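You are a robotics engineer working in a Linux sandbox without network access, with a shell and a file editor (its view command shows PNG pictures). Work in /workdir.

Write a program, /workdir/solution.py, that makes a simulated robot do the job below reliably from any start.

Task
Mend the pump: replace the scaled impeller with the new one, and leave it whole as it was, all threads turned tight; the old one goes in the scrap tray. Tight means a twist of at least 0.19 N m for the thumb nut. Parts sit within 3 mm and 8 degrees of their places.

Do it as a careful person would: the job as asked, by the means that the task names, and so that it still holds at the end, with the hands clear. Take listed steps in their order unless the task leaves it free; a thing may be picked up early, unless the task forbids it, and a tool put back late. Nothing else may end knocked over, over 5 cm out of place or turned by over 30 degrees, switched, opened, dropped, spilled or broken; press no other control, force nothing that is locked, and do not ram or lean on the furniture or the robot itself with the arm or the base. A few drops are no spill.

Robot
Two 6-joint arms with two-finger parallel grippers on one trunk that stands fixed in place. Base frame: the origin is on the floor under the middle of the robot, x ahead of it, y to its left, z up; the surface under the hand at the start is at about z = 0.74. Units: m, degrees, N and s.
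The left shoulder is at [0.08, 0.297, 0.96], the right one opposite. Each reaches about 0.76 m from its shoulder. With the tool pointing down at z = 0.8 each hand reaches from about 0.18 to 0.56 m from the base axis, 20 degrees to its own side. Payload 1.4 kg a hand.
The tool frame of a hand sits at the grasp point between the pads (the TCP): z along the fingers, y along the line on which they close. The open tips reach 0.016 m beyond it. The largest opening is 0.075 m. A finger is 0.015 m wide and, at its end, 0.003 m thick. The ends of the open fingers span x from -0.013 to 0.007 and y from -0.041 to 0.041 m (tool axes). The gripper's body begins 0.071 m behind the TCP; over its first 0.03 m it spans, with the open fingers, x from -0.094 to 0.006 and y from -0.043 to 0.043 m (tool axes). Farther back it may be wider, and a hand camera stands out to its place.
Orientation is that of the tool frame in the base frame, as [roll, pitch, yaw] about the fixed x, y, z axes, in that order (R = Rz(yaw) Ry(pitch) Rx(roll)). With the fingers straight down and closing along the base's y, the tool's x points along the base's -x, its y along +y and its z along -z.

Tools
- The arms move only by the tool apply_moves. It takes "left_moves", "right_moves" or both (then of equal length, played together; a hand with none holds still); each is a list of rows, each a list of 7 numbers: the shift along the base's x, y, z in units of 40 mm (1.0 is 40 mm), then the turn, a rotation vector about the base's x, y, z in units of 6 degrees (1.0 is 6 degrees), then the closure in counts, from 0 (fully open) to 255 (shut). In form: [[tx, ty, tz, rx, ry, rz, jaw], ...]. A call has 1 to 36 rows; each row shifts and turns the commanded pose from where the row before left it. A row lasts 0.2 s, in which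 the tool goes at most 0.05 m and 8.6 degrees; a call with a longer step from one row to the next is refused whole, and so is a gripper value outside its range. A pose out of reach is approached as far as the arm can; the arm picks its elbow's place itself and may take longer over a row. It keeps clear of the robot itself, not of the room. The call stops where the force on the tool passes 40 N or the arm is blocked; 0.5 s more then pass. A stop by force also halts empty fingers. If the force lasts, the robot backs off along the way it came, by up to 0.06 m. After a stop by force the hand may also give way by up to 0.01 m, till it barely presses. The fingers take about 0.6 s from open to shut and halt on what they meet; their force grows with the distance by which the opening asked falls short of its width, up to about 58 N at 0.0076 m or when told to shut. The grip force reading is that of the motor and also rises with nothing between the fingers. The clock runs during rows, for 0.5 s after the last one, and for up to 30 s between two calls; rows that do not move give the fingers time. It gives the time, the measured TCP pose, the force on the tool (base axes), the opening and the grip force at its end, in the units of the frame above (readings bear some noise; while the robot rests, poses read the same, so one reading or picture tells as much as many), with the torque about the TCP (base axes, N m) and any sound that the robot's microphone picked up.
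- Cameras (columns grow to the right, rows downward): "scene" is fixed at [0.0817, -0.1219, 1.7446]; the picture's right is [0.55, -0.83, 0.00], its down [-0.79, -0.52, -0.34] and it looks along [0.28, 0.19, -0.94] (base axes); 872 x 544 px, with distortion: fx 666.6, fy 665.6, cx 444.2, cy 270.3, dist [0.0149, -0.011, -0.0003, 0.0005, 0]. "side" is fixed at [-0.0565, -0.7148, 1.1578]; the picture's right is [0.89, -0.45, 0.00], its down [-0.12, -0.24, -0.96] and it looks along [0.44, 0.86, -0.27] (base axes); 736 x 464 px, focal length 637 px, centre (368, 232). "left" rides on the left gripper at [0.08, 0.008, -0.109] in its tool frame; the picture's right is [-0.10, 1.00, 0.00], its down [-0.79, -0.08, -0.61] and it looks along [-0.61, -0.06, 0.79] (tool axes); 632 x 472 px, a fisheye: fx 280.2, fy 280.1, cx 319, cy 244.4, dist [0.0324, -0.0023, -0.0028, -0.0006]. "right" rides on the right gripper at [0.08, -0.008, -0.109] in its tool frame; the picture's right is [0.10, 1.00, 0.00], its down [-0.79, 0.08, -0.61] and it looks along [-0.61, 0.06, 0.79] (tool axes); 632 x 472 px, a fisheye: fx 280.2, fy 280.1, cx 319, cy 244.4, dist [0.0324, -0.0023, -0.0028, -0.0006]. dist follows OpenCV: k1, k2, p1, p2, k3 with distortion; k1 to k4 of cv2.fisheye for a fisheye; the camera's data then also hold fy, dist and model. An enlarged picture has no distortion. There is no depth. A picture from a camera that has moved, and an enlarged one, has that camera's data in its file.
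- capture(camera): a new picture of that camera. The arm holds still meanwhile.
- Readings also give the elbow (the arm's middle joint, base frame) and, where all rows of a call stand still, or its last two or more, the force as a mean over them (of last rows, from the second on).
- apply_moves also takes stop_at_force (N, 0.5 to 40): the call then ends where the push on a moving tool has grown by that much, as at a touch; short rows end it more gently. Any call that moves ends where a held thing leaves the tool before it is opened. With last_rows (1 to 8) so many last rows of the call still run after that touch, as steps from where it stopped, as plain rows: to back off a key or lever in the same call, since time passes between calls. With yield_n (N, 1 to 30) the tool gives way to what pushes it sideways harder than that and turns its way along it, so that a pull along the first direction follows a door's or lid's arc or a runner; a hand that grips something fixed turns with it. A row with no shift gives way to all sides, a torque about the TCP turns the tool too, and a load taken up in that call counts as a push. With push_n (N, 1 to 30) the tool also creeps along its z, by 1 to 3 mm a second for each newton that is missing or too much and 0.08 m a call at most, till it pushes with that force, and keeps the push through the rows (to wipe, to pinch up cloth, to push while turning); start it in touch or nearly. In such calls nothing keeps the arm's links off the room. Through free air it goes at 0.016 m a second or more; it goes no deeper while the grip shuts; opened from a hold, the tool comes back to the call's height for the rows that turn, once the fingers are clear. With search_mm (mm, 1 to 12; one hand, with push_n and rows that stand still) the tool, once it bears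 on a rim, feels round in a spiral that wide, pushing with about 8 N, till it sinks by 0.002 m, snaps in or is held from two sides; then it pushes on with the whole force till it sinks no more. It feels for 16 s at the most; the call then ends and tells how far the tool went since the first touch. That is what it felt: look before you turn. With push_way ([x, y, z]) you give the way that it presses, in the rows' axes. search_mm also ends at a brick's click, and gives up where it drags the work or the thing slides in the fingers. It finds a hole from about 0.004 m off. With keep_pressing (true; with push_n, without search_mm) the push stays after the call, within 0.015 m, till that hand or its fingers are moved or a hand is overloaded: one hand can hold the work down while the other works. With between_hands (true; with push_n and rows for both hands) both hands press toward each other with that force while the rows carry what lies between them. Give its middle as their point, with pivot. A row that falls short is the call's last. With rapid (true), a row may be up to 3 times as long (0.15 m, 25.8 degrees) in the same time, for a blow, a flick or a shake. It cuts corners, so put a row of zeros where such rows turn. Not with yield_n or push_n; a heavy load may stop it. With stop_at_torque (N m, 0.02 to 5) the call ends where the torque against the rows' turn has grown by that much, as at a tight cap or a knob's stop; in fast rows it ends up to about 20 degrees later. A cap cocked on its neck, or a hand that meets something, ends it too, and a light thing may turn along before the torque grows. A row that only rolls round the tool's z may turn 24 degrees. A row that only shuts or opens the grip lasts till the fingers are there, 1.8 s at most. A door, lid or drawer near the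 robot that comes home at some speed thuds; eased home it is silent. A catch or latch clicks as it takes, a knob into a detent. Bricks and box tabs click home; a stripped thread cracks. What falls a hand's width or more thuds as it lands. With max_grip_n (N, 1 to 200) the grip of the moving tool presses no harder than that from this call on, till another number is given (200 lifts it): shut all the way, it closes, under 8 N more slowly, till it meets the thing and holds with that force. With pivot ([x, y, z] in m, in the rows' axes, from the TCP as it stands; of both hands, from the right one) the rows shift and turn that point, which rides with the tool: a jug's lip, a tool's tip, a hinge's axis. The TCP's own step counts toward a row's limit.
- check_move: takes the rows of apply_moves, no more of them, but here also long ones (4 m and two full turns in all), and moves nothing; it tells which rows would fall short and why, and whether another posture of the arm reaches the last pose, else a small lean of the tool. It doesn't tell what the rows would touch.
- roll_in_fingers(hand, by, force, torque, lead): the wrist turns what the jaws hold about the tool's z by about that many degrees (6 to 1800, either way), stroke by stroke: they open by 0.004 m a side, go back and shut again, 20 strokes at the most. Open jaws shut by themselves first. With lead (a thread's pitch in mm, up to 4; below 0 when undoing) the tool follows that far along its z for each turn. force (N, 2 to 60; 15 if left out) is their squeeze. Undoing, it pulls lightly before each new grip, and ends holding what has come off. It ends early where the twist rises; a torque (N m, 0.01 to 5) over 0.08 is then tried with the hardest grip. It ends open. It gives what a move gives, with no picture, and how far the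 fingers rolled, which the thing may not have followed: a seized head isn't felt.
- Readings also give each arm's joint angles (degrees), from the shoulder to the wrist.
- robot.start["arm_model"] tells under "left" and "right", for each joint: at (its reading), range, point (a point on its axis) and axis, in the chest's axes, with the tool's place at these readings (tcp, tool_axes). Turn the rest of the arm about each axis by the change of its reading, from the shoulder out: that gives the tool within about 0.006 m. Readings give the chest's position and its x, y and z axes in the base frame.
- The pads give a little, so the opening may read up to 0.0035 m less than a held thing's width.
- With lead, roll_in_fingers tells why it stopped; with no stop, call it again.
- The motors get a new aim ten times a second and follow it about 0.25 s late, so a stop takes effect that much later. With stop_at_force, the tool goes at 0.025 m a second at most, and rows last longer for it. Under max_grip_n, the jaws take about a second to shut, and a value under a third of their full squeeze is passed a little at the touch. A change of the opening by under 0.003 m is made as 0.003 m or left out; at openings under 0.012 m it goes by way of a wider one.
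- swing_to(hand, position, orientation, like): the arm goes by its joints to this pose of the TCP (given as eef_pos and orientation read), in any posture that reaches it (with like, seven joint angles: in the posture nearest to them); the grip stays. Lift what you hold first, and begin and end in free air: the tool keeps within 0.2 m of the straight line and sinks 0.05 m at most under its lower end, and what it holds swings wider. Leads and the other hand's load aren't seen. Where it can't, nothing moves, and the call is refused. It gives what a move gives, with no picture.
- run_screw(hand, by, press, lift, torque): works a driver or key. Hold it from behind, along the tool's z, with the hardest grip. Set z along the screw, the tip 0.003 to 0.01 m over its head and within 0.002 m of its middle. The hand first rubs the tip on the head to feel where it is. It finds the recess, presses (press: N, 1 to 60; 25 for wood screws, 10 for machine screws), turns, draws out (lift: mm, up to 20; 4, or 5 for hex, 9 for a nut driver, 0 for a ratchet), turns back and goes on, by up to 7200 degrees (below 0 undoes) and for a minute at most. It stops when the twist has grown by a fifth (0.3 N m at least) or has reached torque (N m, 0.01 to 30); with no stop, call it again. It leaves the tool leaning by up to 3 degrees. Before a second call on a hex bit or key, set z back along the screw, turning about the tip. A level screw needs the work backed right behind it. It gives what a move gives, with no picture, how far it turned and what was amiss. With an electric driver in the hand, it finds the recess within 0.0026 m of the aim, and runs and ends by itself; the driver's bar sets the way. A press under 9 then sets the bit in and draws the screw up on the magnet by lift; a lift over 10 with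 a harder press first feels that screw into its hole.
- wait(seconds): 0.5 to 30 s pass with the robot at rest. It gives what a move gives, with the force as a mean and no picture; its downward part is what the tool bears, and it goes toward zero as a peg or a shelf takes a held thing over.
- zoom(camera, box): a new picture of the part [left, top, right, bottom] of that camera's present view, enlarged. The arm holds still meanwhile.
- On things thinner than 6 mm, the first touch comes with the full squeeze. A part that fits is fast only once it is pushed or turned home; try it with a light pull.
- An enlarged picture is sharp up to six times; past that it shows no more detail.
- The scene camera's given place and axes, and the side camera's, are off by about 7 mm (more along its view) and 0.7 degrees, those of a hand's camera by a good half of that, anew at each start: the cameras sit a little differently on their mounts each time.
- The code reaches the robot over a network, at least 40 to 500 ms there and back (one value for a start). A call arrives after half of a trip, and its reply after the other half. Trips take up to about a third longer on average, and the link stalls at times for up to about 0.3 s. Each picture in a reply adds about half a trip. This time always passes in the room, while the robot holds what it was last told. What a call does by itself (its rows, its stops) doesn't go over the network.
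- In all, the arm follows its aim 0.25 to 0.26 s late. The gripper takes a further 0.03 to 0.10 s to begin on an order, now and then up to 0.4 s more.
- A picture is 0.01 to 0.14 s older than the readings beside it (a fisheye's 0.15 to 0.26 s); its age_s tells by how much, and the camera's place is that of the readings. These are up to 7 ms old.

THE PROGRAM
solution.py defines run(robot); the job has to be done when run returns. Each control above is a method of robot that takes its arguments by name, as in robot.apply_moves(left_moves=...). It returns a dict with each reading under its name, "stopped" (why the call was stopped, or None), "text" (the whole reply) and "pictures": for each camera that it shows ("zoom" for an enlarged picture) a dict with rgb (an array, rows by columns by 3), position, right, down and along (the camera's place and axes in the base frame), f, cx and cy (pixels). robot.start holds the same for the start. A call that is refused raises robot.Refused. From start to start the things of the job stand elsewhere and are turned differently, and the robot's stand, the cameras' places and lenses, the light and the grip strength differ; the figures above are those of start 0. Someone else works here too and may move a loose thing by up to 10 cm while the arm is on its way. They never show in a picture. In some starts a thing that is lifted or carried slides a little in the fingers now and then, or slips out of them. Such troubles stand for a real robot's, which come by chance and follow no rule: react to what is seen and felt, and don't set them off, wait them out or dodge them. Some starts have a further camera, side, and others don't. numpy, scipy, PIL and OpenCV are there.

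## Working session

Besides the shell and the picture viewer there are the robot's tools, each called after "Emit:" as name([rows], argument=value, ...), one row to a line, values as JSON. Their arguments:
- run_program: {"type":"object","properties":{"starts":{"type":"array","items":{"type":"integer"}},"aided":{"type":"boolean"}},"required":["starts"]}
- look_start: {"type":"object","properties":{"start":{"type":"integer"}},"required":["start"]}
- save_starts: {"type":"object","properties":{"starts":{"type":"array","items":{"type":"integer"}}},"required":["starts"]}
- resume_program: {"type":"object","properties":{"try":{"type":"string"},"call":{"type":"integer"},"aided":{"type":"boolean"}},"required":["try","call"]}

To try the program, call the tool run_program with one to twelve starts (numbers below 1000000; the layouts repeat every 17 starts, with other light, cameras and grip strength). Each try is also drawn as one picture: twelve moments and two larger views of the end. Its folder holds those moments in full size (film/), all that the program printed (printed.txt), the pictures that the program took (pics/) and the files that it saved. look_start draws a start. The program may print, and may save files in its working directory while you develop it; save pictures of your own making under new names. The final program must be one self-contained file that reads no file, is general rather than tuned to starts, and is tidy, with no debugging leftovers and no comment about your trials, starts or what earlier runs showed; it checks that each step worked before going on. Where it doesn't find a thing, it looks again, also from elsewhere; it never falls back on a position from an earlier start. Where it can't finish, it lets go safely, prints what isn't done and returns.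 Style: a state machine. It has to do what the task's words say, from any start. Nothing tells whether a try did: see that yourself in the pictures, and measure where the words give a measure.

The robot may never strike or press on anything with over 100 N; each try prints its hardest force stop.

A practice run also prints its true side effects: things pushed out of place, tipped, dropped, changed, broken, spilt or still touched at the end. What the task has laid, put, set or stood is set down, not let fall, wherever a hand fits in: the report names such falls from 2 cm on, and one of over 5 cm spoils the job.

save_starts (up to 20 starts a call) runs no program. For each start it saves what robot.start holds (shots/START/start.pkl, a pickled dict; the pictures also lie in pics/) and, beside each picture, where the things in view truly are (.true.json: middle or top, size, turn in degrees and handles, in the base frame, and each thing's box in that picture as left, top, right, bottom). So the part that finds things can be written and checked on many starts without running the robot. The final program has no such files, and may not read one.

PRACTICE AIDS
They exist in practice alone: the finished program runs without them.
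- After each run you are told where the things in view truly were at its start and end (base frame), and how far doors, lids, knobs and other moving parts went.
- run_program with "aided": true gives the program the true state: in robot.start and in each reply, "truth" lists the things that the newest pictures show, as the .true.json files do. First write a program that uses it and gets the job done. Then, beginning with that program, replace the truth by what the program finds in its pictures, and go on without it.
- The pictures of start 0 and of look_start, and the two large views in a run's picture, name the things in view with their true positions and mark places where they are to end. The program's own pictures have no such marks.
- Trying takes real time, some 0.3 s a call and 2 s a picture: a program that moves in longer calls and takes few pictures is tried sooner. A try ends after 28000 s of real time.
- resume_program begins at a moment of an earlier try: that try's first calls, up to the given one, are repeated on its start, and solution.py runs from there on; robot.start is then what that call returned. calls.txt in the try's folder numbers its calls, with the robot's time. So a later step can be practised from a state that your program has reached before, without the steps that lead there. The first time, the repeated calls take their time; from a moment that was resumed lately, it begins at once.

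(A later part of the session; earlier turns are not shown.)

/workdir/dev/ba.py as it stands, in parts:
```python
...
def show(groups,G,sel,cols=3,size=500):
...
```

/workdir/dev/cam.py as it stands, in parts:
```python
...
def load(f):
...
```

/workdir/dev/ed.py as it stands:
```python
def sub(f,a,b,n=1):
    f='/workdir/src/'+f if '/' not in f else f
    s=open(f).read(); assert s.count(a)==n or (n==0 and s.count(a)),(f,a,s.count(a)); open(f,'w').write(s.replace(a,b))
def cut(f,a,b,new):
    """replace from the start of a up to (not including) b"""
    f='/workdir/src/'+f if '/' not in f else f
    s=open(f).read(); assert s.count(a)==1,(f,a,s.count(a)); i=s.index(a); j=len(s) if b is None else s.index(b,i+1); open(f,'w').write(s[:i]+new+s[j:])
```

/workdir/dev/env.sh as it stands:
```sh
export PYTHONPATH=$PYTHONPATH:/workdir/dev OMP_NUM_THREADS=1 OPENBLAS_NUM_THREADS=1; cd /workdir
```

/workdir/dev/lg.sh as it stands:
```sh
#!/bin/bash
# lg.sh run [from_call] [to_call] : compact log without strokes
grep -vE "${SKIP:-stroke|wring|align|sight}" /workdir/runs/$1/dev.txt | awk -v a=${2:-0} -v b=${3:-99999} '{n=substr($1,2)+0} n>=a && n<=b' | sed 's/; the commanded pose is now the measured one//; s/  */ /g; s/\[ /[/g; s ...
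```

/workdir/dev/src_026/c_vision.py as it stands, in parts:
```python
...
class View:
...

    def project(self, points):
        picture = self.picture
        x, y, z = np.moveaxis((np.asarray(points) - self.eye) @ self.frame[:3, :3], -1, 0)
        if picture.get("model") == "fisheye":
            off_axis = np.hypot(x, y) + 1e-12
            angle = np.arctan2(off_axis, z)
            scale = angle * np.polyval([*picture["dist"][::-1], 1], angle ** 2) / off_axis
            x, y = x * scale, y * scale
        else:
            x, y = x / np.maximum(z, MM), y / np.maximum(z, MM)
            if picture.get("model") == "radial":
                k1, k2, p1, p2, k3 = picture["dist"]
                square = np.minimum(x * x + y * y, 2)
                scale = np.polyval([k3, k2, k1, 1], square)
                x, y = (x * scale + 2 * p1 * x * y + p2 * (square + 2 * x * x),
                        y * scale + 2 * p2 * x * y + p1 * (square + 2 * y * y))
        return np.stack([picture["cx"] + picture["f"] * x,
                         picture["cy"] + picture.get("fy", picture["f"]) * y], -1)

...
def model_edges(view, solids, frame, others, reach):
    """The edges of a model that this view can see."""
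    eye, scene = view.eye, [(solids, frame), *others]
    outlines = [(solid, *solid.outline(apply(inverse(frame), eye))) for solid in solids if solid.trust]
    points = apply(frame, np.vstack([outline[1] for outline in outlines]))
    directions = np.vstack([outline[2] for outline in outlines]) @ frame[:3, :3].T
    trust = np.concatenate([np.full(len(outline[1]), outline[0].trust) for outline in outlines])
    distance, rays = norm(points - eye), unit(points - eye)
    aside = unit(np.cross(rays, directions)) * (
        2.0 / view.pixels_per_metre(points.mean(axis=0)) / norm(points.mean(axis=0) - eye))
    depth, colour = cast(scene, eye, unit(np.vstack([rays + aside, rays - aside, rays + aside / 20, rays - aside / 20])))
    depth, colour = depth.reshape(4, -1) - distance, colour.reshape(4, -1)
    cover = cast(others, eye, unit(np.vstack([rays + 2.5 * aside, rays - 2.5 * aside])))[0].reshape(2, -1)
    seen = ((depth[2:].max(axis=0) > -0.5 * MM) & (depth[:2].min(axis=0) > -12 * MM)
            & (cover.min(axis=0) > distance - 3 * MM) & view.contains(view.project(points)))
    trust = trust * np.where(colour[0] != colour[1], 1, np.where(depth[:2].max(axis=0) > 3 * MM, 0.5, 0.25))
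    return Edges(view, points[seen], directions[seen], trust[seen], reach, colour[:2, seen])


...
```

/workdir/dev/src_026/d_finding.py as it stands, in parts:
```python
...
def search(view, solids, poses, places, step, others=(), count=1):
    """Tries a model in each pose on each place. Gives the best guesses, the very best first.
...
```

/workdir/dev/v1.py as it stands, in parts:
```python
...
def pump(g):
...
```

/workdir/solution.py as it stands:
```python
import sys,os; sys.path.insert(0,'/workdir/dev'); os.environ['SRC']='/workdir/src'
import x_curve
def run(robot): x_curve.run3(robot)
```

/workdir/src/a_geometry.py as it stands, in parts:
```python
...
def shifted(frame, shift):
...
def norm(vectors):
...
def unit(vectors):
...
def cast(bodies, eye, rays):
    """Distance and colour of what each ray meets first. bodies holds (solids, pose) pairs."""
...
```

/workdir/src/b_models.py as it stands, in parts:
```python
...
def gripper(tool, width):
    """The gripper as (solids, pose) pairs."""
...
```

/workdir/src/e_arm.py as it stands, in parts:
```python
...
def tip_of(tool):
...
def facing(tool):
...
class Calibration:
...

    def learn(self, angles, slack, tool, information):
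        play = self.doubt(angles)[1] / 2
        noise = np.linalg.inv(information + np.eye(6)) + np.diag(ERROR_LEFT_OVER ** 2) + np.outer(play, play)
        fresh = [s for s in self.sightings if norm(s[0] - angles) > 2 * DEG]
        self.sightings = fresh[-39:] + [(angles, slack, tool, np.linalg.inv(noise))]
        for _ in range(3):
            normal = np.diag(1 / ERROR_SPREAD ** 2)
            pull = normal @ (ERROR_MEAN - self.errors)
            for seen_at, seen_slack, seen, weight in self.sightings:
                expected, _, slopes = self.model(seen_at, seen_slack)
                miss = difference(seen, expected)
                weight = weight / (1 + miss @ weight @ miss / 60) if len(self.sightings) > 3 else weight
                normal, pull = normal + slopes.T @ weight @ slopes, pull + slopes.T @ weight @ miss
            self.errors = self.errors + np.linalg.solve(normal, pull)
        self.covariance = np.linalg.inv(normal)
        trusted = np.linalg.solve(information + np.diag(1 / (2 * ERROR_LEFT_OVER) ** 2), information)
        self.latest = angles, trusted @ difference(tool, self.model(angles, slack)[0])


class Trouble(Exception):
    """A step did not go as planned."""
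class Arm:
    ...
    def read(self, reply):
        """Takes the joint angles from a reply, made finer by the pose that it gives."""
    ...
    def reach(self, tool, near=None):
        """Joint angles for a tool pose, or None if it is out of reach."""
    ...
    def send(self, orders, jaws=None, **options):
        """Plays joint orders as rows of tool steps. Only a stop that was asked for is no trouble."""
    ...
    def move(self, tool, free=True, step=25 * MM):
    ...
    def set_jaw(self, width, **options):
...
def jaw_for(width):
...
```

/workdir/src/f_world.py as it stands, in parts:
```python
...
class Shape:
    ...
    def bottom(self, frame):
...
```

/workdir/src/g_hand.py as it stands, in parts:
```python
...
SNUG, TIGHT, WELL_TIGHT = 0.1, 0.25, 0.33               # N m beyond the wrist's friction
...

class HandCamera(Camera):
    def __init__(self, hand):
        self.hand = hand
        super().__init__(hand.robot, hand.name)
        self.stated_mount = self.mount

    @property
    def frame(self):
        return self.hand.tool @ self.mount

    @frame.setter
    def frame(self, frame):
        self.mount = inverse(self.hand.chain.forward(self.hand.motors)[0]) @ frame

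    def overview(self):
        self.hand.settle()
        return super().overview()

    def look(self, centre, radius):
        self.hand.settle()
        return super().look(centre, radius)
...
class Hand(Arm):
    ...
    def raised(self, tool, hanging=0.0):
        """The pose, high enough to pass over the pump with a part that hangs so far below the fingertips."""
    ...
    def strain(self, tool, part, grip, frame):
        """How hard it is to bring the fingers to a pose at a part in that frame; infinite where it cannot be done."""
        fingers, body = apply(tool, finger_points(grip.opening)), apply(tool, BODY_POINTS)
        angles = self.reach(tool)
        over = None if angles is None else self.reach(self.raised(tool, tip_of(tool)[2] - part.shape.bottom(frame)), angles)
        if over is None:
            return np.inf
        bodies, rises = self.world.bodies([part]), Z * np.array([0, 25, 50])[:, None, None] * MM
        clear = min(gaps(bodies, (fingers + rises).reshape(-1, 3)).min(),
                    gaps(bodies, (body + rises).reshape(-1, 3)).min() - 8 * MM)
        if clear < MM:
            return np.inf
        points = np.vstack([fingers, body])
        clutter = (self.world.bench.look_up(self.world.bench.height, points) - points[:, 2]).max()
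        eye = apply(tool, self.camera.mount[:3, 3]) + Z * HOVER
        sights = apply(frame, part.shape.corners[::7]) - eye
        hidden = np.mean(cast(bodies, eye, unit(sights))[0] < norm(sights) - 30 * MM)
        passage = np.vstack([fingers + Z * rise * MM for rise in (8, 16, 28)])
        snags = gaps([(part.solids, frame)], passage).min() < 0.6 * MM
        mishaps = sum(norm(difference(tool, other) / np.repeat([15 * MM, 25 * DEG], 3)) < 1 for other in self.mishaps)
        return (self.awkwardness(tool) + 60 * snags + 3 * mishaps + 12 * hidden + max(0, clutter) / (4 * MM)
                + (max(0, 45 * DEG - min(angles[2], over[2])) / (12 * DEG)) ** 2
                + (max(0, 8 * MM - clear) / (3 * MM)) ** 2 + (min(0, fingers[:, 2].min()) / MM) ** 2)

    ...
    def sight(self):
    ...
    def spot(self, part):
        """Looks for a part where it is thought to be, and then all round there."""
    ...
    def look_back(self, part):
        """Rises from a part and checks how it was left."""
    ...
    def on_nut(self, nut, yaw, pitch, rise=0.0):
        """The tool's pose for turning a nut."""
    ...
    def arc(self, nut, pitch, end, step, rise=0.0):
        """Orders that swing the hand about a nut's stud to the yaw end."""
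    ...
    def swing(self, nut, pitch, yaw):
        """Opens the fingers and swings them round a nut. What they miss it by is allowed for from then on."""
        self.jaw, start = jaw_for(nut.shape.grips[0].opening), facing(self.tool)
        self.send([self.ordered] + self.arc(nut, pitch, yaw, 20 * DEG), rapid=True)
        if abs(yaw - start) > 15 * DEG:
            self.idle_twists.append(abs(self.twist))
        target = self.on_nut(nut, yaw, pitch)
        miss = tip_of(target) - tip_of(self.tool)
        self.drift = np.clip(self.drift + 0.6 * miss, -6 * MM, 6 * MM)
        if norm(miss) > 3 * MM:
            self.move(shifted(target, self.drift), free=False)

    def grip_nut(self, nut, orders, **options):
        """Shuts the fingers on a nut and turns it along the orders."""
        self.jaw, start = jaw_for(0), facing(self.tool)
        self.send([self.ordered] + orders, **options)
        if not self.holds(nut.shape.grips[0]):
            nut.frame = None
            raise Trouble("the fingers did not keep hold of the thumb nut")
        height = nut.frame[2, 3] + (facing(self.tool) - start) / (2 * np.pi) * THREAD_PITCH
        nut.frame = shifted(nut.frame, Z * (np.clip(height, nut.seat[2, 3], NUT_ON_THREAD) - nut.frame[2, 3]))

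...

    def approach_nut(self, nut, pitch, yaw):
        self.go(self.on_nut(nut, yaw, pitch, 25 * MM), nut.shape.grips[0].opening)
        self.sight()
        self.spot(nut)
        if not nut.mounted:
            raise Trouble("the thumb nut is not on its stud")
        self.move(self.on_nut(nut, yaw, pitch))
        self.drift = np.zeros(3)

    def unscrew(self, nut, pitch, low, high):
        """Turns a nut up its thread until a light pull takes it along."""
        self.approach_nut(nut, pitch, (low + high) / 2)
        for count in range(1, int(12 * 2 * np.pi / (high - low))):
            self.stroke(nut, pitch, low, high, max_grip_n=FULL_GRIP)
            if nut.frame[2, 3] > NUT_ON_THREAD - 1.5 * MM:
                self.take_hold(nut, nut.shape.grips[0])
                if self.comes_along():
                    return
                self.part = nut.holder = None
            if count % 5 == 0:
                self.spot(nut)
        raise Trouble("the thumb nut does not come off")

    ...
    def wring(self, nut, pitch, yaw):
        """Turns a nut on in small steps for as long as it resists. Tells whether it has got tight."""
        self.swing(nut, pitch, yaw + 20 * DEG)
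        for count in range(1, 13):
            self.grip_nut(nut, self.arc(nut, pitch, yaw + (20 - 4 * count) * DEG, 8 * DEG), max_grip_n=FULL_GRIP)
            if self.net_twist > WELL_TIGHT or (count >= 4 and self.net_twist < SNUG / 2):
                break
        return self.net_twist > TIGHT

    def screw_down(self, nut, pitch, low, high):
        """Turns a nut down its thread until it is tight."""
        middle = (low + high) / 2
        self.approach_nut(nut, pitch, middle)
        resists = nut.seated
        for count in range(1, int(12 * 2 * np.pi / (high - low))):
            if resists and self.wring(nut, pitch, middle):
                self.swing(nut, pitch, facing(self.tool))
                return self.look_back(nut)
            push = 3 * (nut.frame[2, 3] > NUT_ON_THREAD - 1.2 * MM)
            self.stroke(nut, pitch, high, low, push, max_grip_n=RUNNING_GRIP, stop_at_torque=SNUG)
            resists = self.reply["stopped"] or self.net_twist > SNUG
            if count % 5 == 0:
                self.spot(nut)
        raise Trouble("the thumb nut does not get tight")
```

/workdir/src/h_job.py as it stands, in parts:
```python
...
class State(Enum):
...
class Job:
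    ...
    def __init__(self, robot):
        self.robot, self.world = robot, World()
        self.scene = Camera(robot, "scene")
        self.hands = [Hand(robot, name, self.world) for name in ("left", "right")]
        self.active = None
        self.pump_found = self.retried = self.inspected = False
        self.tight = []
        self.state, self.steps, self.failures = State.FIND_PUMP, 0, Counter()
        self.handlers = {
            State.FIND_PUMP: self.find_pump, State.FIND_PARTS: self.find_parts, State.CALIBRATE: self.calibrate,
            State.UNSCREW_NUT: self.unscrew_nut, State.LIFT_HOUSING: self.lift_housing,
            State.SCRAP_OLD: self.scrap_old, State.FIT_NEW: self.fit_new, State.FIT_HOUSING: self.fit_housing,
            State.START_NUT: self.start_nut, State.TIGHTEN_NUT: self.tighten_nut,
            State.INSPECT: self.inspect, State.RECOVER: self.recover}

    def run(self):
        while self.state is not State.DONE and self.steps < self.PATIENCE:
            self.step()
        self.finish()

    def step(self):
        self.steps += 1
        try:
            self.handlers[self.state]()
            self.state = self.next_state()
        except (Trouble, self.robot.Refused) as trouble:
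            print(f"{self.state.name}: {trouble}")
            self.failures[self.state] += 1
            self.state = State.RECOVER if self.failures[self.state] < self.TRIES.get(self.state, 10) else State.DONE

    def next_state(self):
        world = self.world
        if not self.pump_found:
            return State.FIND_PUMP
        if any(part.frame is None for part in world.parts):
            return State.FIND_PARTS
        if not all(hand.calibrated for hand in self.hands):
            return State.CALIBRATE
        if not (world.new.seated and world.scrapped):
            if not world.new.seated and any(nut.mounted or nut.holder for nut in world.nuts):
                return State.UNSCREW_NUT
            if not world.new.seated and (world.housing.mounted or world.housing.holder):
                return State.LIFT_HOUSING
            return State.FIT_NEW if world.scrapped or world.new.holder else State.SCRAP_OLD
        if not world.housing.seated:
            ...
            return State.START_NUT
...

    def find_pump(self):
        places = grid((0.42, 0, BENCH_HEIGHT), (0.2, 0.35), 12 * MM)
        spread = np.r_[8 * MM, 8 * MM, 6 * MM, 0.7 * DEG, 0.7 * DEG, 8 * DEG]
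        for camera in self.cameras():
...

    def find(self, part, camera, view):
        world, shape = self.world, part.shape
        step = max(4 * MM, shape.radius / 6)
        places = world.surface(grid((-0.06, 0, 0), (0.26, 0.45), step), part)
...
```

```bash
cd /workdir; . dev/env.sh; SKIP=zzz dev/lg.sh 039_start36 448 475 | cut -c1-200; python dev/calls.py 039_start36 453 457 | cut -c1-400; python - <<'E'
import pickle
L=pickle.load(open('/workdir/runs/039_start36/calls.pkl','rb'))
for c,n,k,r in L:
    if 'out of reach' in r.get('text',''):
        print(c,n,[ (h,len(k[h])) for h in k if 'moves' in h],r['text'][:500].replace('\n',' / ')); print(r['right_joint angles'],r['left_joint angles']); break
E
grep -l "fell short" runs/0[23]*/dev.txt
```

```text
c449 stroke r z 116.1 tz 0.07 net -0.01 drift [1.8 3.6 -1.5] tip [-1.6 -52.8 121.] yaw -57.7 p 19.4 w 24.4 F [-9. -8. 0.]
c451 !! stopped in row 10 (right hand): the torque grew by the amount asked None
c451 stroke r z 116.1 tz -0.13 net -0.21 drift [1.5 3.3 -1.7] tip [0.6 -52.7 122.2] yaw -13.3 p 19.8 w 24.6 F [5. 4. 2.]
c454 wring r z 116.1 tz 0.36 net 0.28 drift [0.8 -0.9 0.4] tip [3.2 -50.3 119.5] yaw 45.6 p 20.0 w 24.4 F [6. 1. 1.]
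c455 wring r z 116.1 tz 0.49 net 0.41 drift [0.8 -0.9 0.4] tip [3.4 -50.7 119.6] yaw 42.0 p 19.9 w 24.4 F [6. 2. -0.]
c456 PRINT TIGHTEN_NUT: the arm fell short of a pose
c456 STEP 13 RECOVER cpu 61
c457 STEP 14 TIGHTEN_NUT cpu 61
c457 strokes right [15. -58. 112.] cpu 0.4
c460 sight r True 0.85 n 414 [-1.5 -0.5 -2.6 -0.1 0.3 -0.1]
c461 spot nut 0.99 n 90 [-0.9 -54.1 116.1] lean 0.4 yaw -89.9 TRUE [0. -54. 116.] tilt 0 yaw -57.0
c465 wring r z 116.1 tz 0.51 net 0.43 drift [-1.3 -2. -2.2] tip [1.1 -54.6 118.4] yaw 45.3 p 14.9 w 24.4 F [2. -0. -0.]
c470 sight r True 0.84 n 377 [-0.8 1.4 0.1 0. -0.3 0.]
c471 spot nut 0.99 n 89 [-1. -54.3 116.2] lean 0.5 yaw -89.9 TRUE [0. -54. 116.] tilt 0 yaw -58.0
c471 STEP 15 TIGHTEN_NUT cpu 63
c471 strokes left [20. -119.4 50.6] cpu 0.4
c475 sight l True 0.89 n 390 [-1. -0.3 0.3 0.1 -0.2 -0.]
453 r 1 d [-1.8 -4.8  9.7] [ 0.4 -0.6 -0. ] j 125  -> [463.5 -64.3 869.8] F [ 2.4  1.  -0.7] T -0.11 w 0.0376  
454 r 2 d [-0.8  4.7  0.1] [-0.6 -0.6 -4.4] j 255 {'max_grip_n': 200} -> [462.9 -62.6 871. ] F [5.5 0.8 0.6] T 0.36 w 0.0244  
455 r 2 d [-0.1  0.1 -0. ] [-0.2 -0.  -4. ] j 255 {'max_grip_n': 200} -> [462.9 -62.8 871.1] F [ 5.8  1.6 -0.1] T 0.49 w 0.0244  
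456 r 2 d [ 1.9 -4.1 -7.7] [0.2 1.3 3.5] j 125 {'rapid': True} -> [463.  -63.3 870.5] F [-0.2  0.2  0.2] T -0.05 w 0.0384  
457 r 1 d [-0.  0.  0.] [-0.  0.  0.] j 83 {'max_grip_n': 200} -> [461.3 -63.4 873.2] F [-3.3 -2.  -2.2] T -0.01 w 0.0504  
456 apply_moves [('right_moves', 2)] t: 784.6 / left_eef_pos: [0.2364, 0.5389, 0.9962] / left_orientation: [178.3, 10.5, -132.4] / left_force: [0.2, -0.5, 0.1] / left_wrist_torque: [-0.02, 0.01, 0.01] / left_width: 0.0376 / left_grasp_force: 0.0 / left_joint angles: [-52.4, 5.2, 0.0, 94.6, 69.6, 90.8, -4.7] / left_elbow: [0.0871, 0.3351, 1.2229] / right_eef_pos: [0.463, -0.0633, 0.8705] / right_orientation: [178.4, 17.0, -136.4] / right_force: [-0.2, 0.2, 0.2] / right_wrist_torque: [0.01, 0.02, -0.05] / right_width: 0.0384 / right_grasp_force: 0.1 / right_joint
[29.7, 41.0, 0.0, 73.1, 49.7, 84.4, -13.4] [-52.4, 5.2, 0.0, 94.6, 69.6, 90.8, -4.7]
runs/038_start36/dev.txt
runs/039_start36/dev.txt
```

```bash
cd /workdir; . dev/env.sh; python - <<'E'
import pickle,numpy as np
L=pickle.load(open('/workdir/runs/039_start36/calls.pkl','rb'))
for c,n,k,r in L:
    if 'out of reach' in r.get('text',''):
        print(c,[l for l in r['text'].split('\n') if 'reach' in l], r['stopped']); print(np.round(k.get('right_moves',k.get('left_moves')),2).tolist())
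E
python dev/calls.py 039_start36 449 453 | cut -c1-200; SKIP=zzz dev/lg.sh 039_start36 420 449 | cut -c1-130 | grep stroke
```

```text
456 ["right hand out of reach, approached as far as the arm can: row 1 (row 1: the arm can't take that pose from this posture; short by 0.0 m and 3.0 degrees)"] None
[[0.0, 0.0, 0.0, 0.0, 0.0, 0.0, 125.8], [0.05, -0.1, -0.19, 0.03, 0.22, 0.58, 125.8]]
610 ["left hand out of reach, approached as far as the arm can: row 1 (row 1: the arm can't take that pose from this posture; short by 0.0 m and 3.0 degrees)"] None
[[0.0, 0.0, 0.0, 0.0, 0.0, -0.0, 125.8], [0.0, 0.0, 0.0, 0.0, 0.0, -0.0, 125.8]]
736 ["left hand out of reach, approached as far as the arm can: row 1 (row 1: the arm can't take that pose from this posture; short by 0.0 m and 3.0 degrees)"] None
[[0.0, 0.0, 0.0, -0.0, 0.0, -0.0, 125.8], [-0.0, 0.0, -0.01, 0.0, 0.01, 0.0, 125.8]]
862 ["left hand out of reach, approached as far as the arm can: row 1 (row 1: the arm can't take that pose from this posture; short by 0.0 m and 3.0 degrees)"] None
[[0.0, 0.0, 0.0, 0.0, 0.0, -0.0, 125.8], [0.0, 0.0, 0.0, 0.0, 0.0, -0.0, 125.8]]
449 r 11 d [-6.5  6.8 -0.3] [  -9.9   -1.9 -169.9] j 255 {'rapid': True, 'max_grip_n': 40, 'stop_at_torque': 0.1} -> [458.3 -60.8 874.8] F [-8.9 -7.6  0.2] T 0.07 w 0.0244  
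450 r 10 d [ 6.7 -6.3  0.6] [ 10.7   0.  169.9] j 125 {'rapid': True} -> [465.7 -65.9 875.5] F [-14.4  -5.4  -2.5] T -0.11 w 0.0384  
451 r 11 d [-6.9  6.  -0.8] [  -9.9   -1.9 -169.9] j 255 {'rapid': True, 'max_grip_n': 40, 'stop_at_torque': 0.1} -> [459.3 -63.8 874.3] F [5.4 3.7 2.3] T -0.13 w 0.0246 stopped in row 10 (right hand)
452 r 5 d [ 6.5  2.5 -5.4] [ 4.3  0.1 60.8] j 125 {'rapid': True} -> [463.7 -60.7 870. ] F [-3.7 -1.1 -1.3] T -0.08 w 0.0376  
453 r 1 d [-1.8 -4.8  9.7] [ 0.4 -0.6 -0. ] j 125  -> [463.5 -64.3 869.8] F [ 2.4  1.  -0.7] T -0.11 w 0.0376  
c423 stroke r z 121.7 tz 0.14 net 0.06 drift [0.4 1.2 -0.3] tip [-1.4 -53.4 126.9] yaw -57.6 p 19.3 w 24.8 F [-11. -8. 0.]
c425 stroke r z 121.3 tz 0.12 net 0.04 drift [0.2 1.5 -0.4] tip [-1. -54.1 127.1] yaw -57.9 p 19.7 w 24.8 F [-11. -10. 1.]
c427 stroke r z 120.8 tz 0.11 net 0.03 drift [0.8 1.6 -0.5] tip [-1.4 -52.9 126.1] yaw -57.6 p 19.3 w 24.4 F [-3. -4. 3.]
c429 stroke r z 120.3 tz 0.04 net -0.04 drift [-0.1 1.8 -1.4] tip [-1.7 -52.5 128.] yaw -57.7 p 19.4 w 24.8 F [-4. -4. -1.]
c431 stroke r z 119.8 tz 0.11 net 0.03 drift [0.2 1.9 -1.1] tip [-1.4 -53. 125.6] yaw -57.6 p 19.4 w 24.6 F [-0. -1. 0.]
c435 stroke r z 118.2 tz 0.12 net 0.04 drift [1.1 1.8 -1.2] tip [-1.7 -52.2 124.] yaw -57.6 p 19.1 w 24.4 F [-6. -6. 0.]
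c437 stroke r z 117.7 tz 0.1 net 0.02 drift [0.3 2.2 -1.5] tip [-1.5 -53. 123.3] yaw -57.8 p 19.5 w 24.8 F [-10. -8. 0.]
c439 stroke r z 117.3 tz 0.13 net 0.05 drift [0.8 2.5 -1.4] tip [-1.1 -52.6 123.7] yaw -57.9 p 19.5 w 24.6 F [0. -1. 0.]
c441 stroke r z 116.8 tz 0.09 net 0.01 drift [1.2 2.8 -1.5] tip [-1.5 -52.5 122.4] yaw -57.9 p 19.4 w 24.4 F [-12. -9. 0.]
c443 stroke r z 116.3 tz 0.12 net 0.04 drift [1.3 3.1 -1.6] tip [-1.4 -52.5 122.3] yaw -57.6 p 19.3 w 24.8 F [-13. -9. -0.]
c447 stroke r z 116.2 tz 0.11 net 0.03 drift [1.6 3.2 -1.9] tip [-1.3 -53.1 122.] yaw -57.9 p 19.4 w 24.6 F [-13. -10. 1.]
c449 stroke r z 116.1 tz 0.07 net -0.01 drift [1.8 3.6 -1.5] tip [-1.6 -52.8 121.] yaw -57.7 p 19.4 w 24.4 F [-9. -8. 0.]
```

```bash
cd /workdir; . dev/env.sh; cat > dev/t30.py <<'E'
"""offset of the fingertips from the nut's axis at wrings and strokes"""
import re,sys,glob,numpy as np
R={'wring':[],'wring0':[],'stroke':[]}
for d in sorted(sum((glob.glob(f'/workdir/runs/{r}_*') for r in sys.argv[1:]),[])):
    prev=''
    for l in open(d+'/dev.txt'):
        if 'INSPECT' in l: break
        m=re.search(r'(wring|stroke) (\w) z (\S+).*tip \[ *(\S+) +(\S+) +(\S+) *\] yaw (\S+) p (\S+)',l)
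        if m:
            z,x,y,tz,yaw,p=map(float,m.groups()[2:]); y-=54*np.sign(y); a=np.radians(yaw)
            row=(x*np.cos(a)+y*np.sin(a)-4.8*np.sin(np.radians(p)),tz-z-10.3+4.8*np.cos(np.radians(p)))
            if m.group(1)=='stroke': R['stroke'].append(row)
            elif 'wring' not in prev: R['wring0' if 'spot' in prev else 'wring'].append(row)
        prev=l
for k,v in R.items():
    v=np.array(v); print(k,len(v),'ahead',np.percentile(v[:,0],[0,5,50,95,100]).round(1),'up',np.percentile(v[:,1],[0,5,50,95,100]).round(1))
E
python dev/t30.py 030 036 039
```

```text
wring 51 ahead [-2.7 -1.8  0.2  3.3  5.3] up [-6.8 -2.7 -0.6  2.6  4.6]
wring0 28 ahead [-2.1 -1.3  0.3  1.7  3.4] up [-3.9 -3.3 -0.   1.4  2.2]
stroke 1389 ahead [-4.8 -2.6 -0.4  1.8  3.9] up [-6.9 -1.7 -0.1  1.3  3.8]
```

```bash
cd /workdir; . dev/env.sh; python - <<'E'
from ed import *
f='src/g_hand.py'
sub(f,'''        miss = tip_of(target) - tip_of(self.tool)
        self.drift = np.clip(self.drift + 0.6 * miss, -6 * MM, 6 * MM)
        if norm(miss) > 3 * MM:
            self.move(shifted(target, self.drift), free=False)
''','''        for gain in (0.6, 0.4, 0.3):
            miss = tip_of(target) - tip_of(self.tool)
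            self.drift = np.clip(self.drift + gain * miss, -6 * MM, 6 * MM)
            if norm(miss) < 3 * MM:
                break
            self.move(shifted(target, self.drift), free=False)
''')
sub(f,'''        """Shuts the fingers on a nut and turns it along the orders."""
        self.jaw, start = jaw_for(0), facing(self.tool)
        self.send([self.ordered] + orders, **options)
''','''        """Shuts the fingers on a nut, if they are open, and turns it along the orders."""
        shutting = [] if self.jaw == jaw_for(0) else [self.ordered]
        self.jaw, start = jaw_for(0), facing(self.tool)
        self.send(shutting + orders, **options)
''')
sub(f,'''        self.swing(nut, pitch, yaw + 20 * DEG)
        for count in range(1, 13):''','''        self.drift = np.zeros(3)
        self.swing(nut, pitch, yaw + 20 * DEG)
        for count in range(1, 13):''')
sub(f,'''                break
        return self.net_twist > TIGHT
''','''                break
        tight = self.net_twist > TIGHT
        self.send(self.arc(nut, pitch, facing(self.tool), 8 * DEG))
        self.set_jaw(nut.shape.grips[0].opening)
        return tight
''')
sub(f,'''                self.swing(nut, pitch, facing(self.tool))
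                return self.look_back(nut)
''','''                self.look_back(nut)
                return
''')
E
python dev/build.py final; awk 'length>120{print FILENAME":"FNR": "length}' src/*.py; python -m pyflakes solution.py 2>&1 | head -3; python - <<'E'
import ast,re,collections
s=open('/workdir/solution.py').read(); t=ast.parse(s)
names=set()
for n in ast.walk(t):
    if isinstance(n,(ast.FunctionDef,ast.ClassDef)): names.add(n.name)
    if isinstance(n,ast.Attribute) and isinstance(n.ctx,ast.Store): names.add(n.attr)
    if isinstance(n,ast.Name) and isinstance(n.ctx,ast.Store): names.add(n.id)
    if isinstance(n,ast.arg): names.add(n.arg)
loads=collections.Counter()
for n in ast.walk(t):
    if isinstance(n,ast.Name) and isinstance(n.ctx,ast.Load): loads[n.id]+=1
    if isinstance(n,ast.Attribute) and isinstance(n.ctx,ast.Load): loads[n.attr]+=1
print('never read:',sorted(n for n in names if not loads[n]))
print('no docstring:',[n.name for n in ast.walk(t) if isinstance(n,(ast.FunctionDef,ast.ClassDef)) and not ast.get_docstring(n) and n.end_lineno-n.lineno>9 and n.name!='__init__'])
E
```

```text
src/c_vision.py:158: 121
src/g_hand.py:153: 124
python3.13: No module named pyflakes
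never read: ['_']
no docstring: ['housing', 'HandCamera', 'State', 'outline', 'project', 'learn', 'next_state', 'find_pump', 'find']
```

```bash
cd /workdir; . dev/env.sh; python - <<'E'
from ed import *
a,b,c,e,f,g,h=('src/'+n+'.py' for n in 'a_geometry b_models c_vision e_arm f_world g_hand h_job'.split())
s=open(a).read()
open(a,'w').write('''"""Mends the pump: takes off the thumb nuts and the housing, scraps the scaled impeller,
fits the new one, and puts the housing and the nuts back, the nuts turned tight.

Things are found by fitting models of their shapes to pictures. Each arm learns its own errors
from what its camera sees of the pump. The state machine is the class Job at the end of the file.
Lengths are in metres and angles in radians, unless said otherwise.
"""
'''+s)
sub(c,'''    depth, colour = cast(scene, eye, unit(np.vstack([rays + aside, rays - aside, rays + aside / 20, rays - aside / 20])))
''','''    depth, colour = cast(scene, eye, unit(np.vstack([rays + share * aside for share in (1, -1, 0.05, -0.05)])))
''')
sub(g,'''        angles = self.reach(tool)
        over = None if angles is None else self.reach(self.raised(tool, tip_of(tool)[2] - part.shape.bottom(frame)), angles)
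''','''        angles, hanging = self.reach(tool), tip_of(tool)[2] - part.shape.bottom(frame)
        over = None if angles is None else self.reach(self.raised(tool, hanging), angles)
''')
sub(g,'''class HandCamera(Camera):
''','''class HandCamera(Camera):
    """The camera that rides on a gripper. mount is its pose in the tool's frame."""

''')
sub(g,'''    def approach_nut(self, nut, pitch, yaw):
        self.go(self.on_nut(nut, yaw, pitch, 25 * MM), nut.shape.grips[0].opening)
        self.sight()
        self.spot(nut)
        if not nut.mounted:
            raise Trouble("the thumb nut is not on its stud")
''','''    def check_nut(self, nut):
        """Measures how high a nut sits on its stud."""
        self.spot(nut)
        if not nut.mounted:
            raise Trouble("the thumb nut is not on its stud")

    def approach_nut(self, nut, pitch, yaw):
        self.go(self.on_nut(nut, yaw, pitch, 25 * MM), nut.shape.grips[0].opening)
        self.sight()
        self.check_nut(nut)
''')
sub(g,'''            if count % 5 == 0:
                self.spot(nut)
''','''            if count % 5 == 0:
                self.check_nut(nut)
''',2)
sub(e,'''    def learn(self, angles, slack, tool, information):
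''','''    def learn(self, angles, slack, tool, information):
        """Adds a sighting of the tool's true pose, and fits the errors anew to all sightings."""
''')
sub(c,'''    def project(self, points):
''','''    def project(self, points):
        """The pixels at which points show."""
''')
sub(h,'''    def next_state(self):
''','''    def next_state(self):
        """The first thing that is still to be done."""
''')
sub(h,'''    def find_pump(self):
''','''    def find_pump(self):
        """Finds the pump, whose frame serves for everything from then on."""
''')
sub(h,'''    def find(self, part, camera, view):
''','''    def find(self, part, camera, view):
        """Searches a view for a part, and looks closely at the likeliest places and where it was last seen."""
''')
sub(h,'''        self.state, self.steps, self.failures = State.FIND_PUMP, 0, Counter()
''','''        self.state, self.steps, self.failures = State.FIND_PUMP, 0, Counter()
        self.troubles = Trouble, robot.Refused, np.linalg.LinAlgError
''')
sub(h,'except (Trouble, self.robot.Refused) as trouble:','except self.troubles as trouble:',2)
E
sed -n 1,12p dev/ed.py; grep -n "Refused" dev/trace_job.py | cut -c1-150
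```

```text
def sub(f,a,b,n=1):
    f='/workdir/src/'+f if '/' not in f else f
    s=open(f).read(); assert s.count(a)==n or (n==0 and s.count(a)),(f,a,s.count(a)); open(f,'w').write(s.replace(a,b))
def cut(f,a,b,new):
    """replace from the start of a up to (not including) b"""
    f='/workdir/src/'+f if '/' not in f else f
    s=open(f).read(); assert s.count(a)==1,(f,a,s.count(a)); i=s.index(a); j=len(s) if b is None else s.index(b,i+1); open(f,'w').write(s[:i]+new+s[j:])
5:    def __init__(s,robot): s.r=robot; s.start=robot.start; s.calls=0; s.log=[]; s.Refused=robot.Refused; s.t=0
8:    def attach(s,robot): s.r=robot; s.Refused=robot.Refused
```

```bash
cd /workdir; . dev/env.sh; python - <<'E'
from ed import *
h='src/h_job.py'
sub(h,'''        self.troubles = Trouble, robot.Refused, np.linalg.LinAlgError
''','')
sub(h,'''    def run(self):
''','''    @property
    def troubles(self):
        """What may end a step without ending the job."""
        return Trouble, self.robot.Refused, np.linalg.LinAlgError

    def run(self):
''')
E
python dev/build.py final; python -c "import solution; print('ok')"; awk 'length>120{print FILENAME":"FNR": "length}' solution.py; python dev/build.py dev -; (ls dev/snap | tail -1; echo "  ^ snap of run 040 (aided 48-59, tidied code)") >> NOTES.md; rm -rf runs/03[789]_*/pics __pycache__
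```

```text
ok
```

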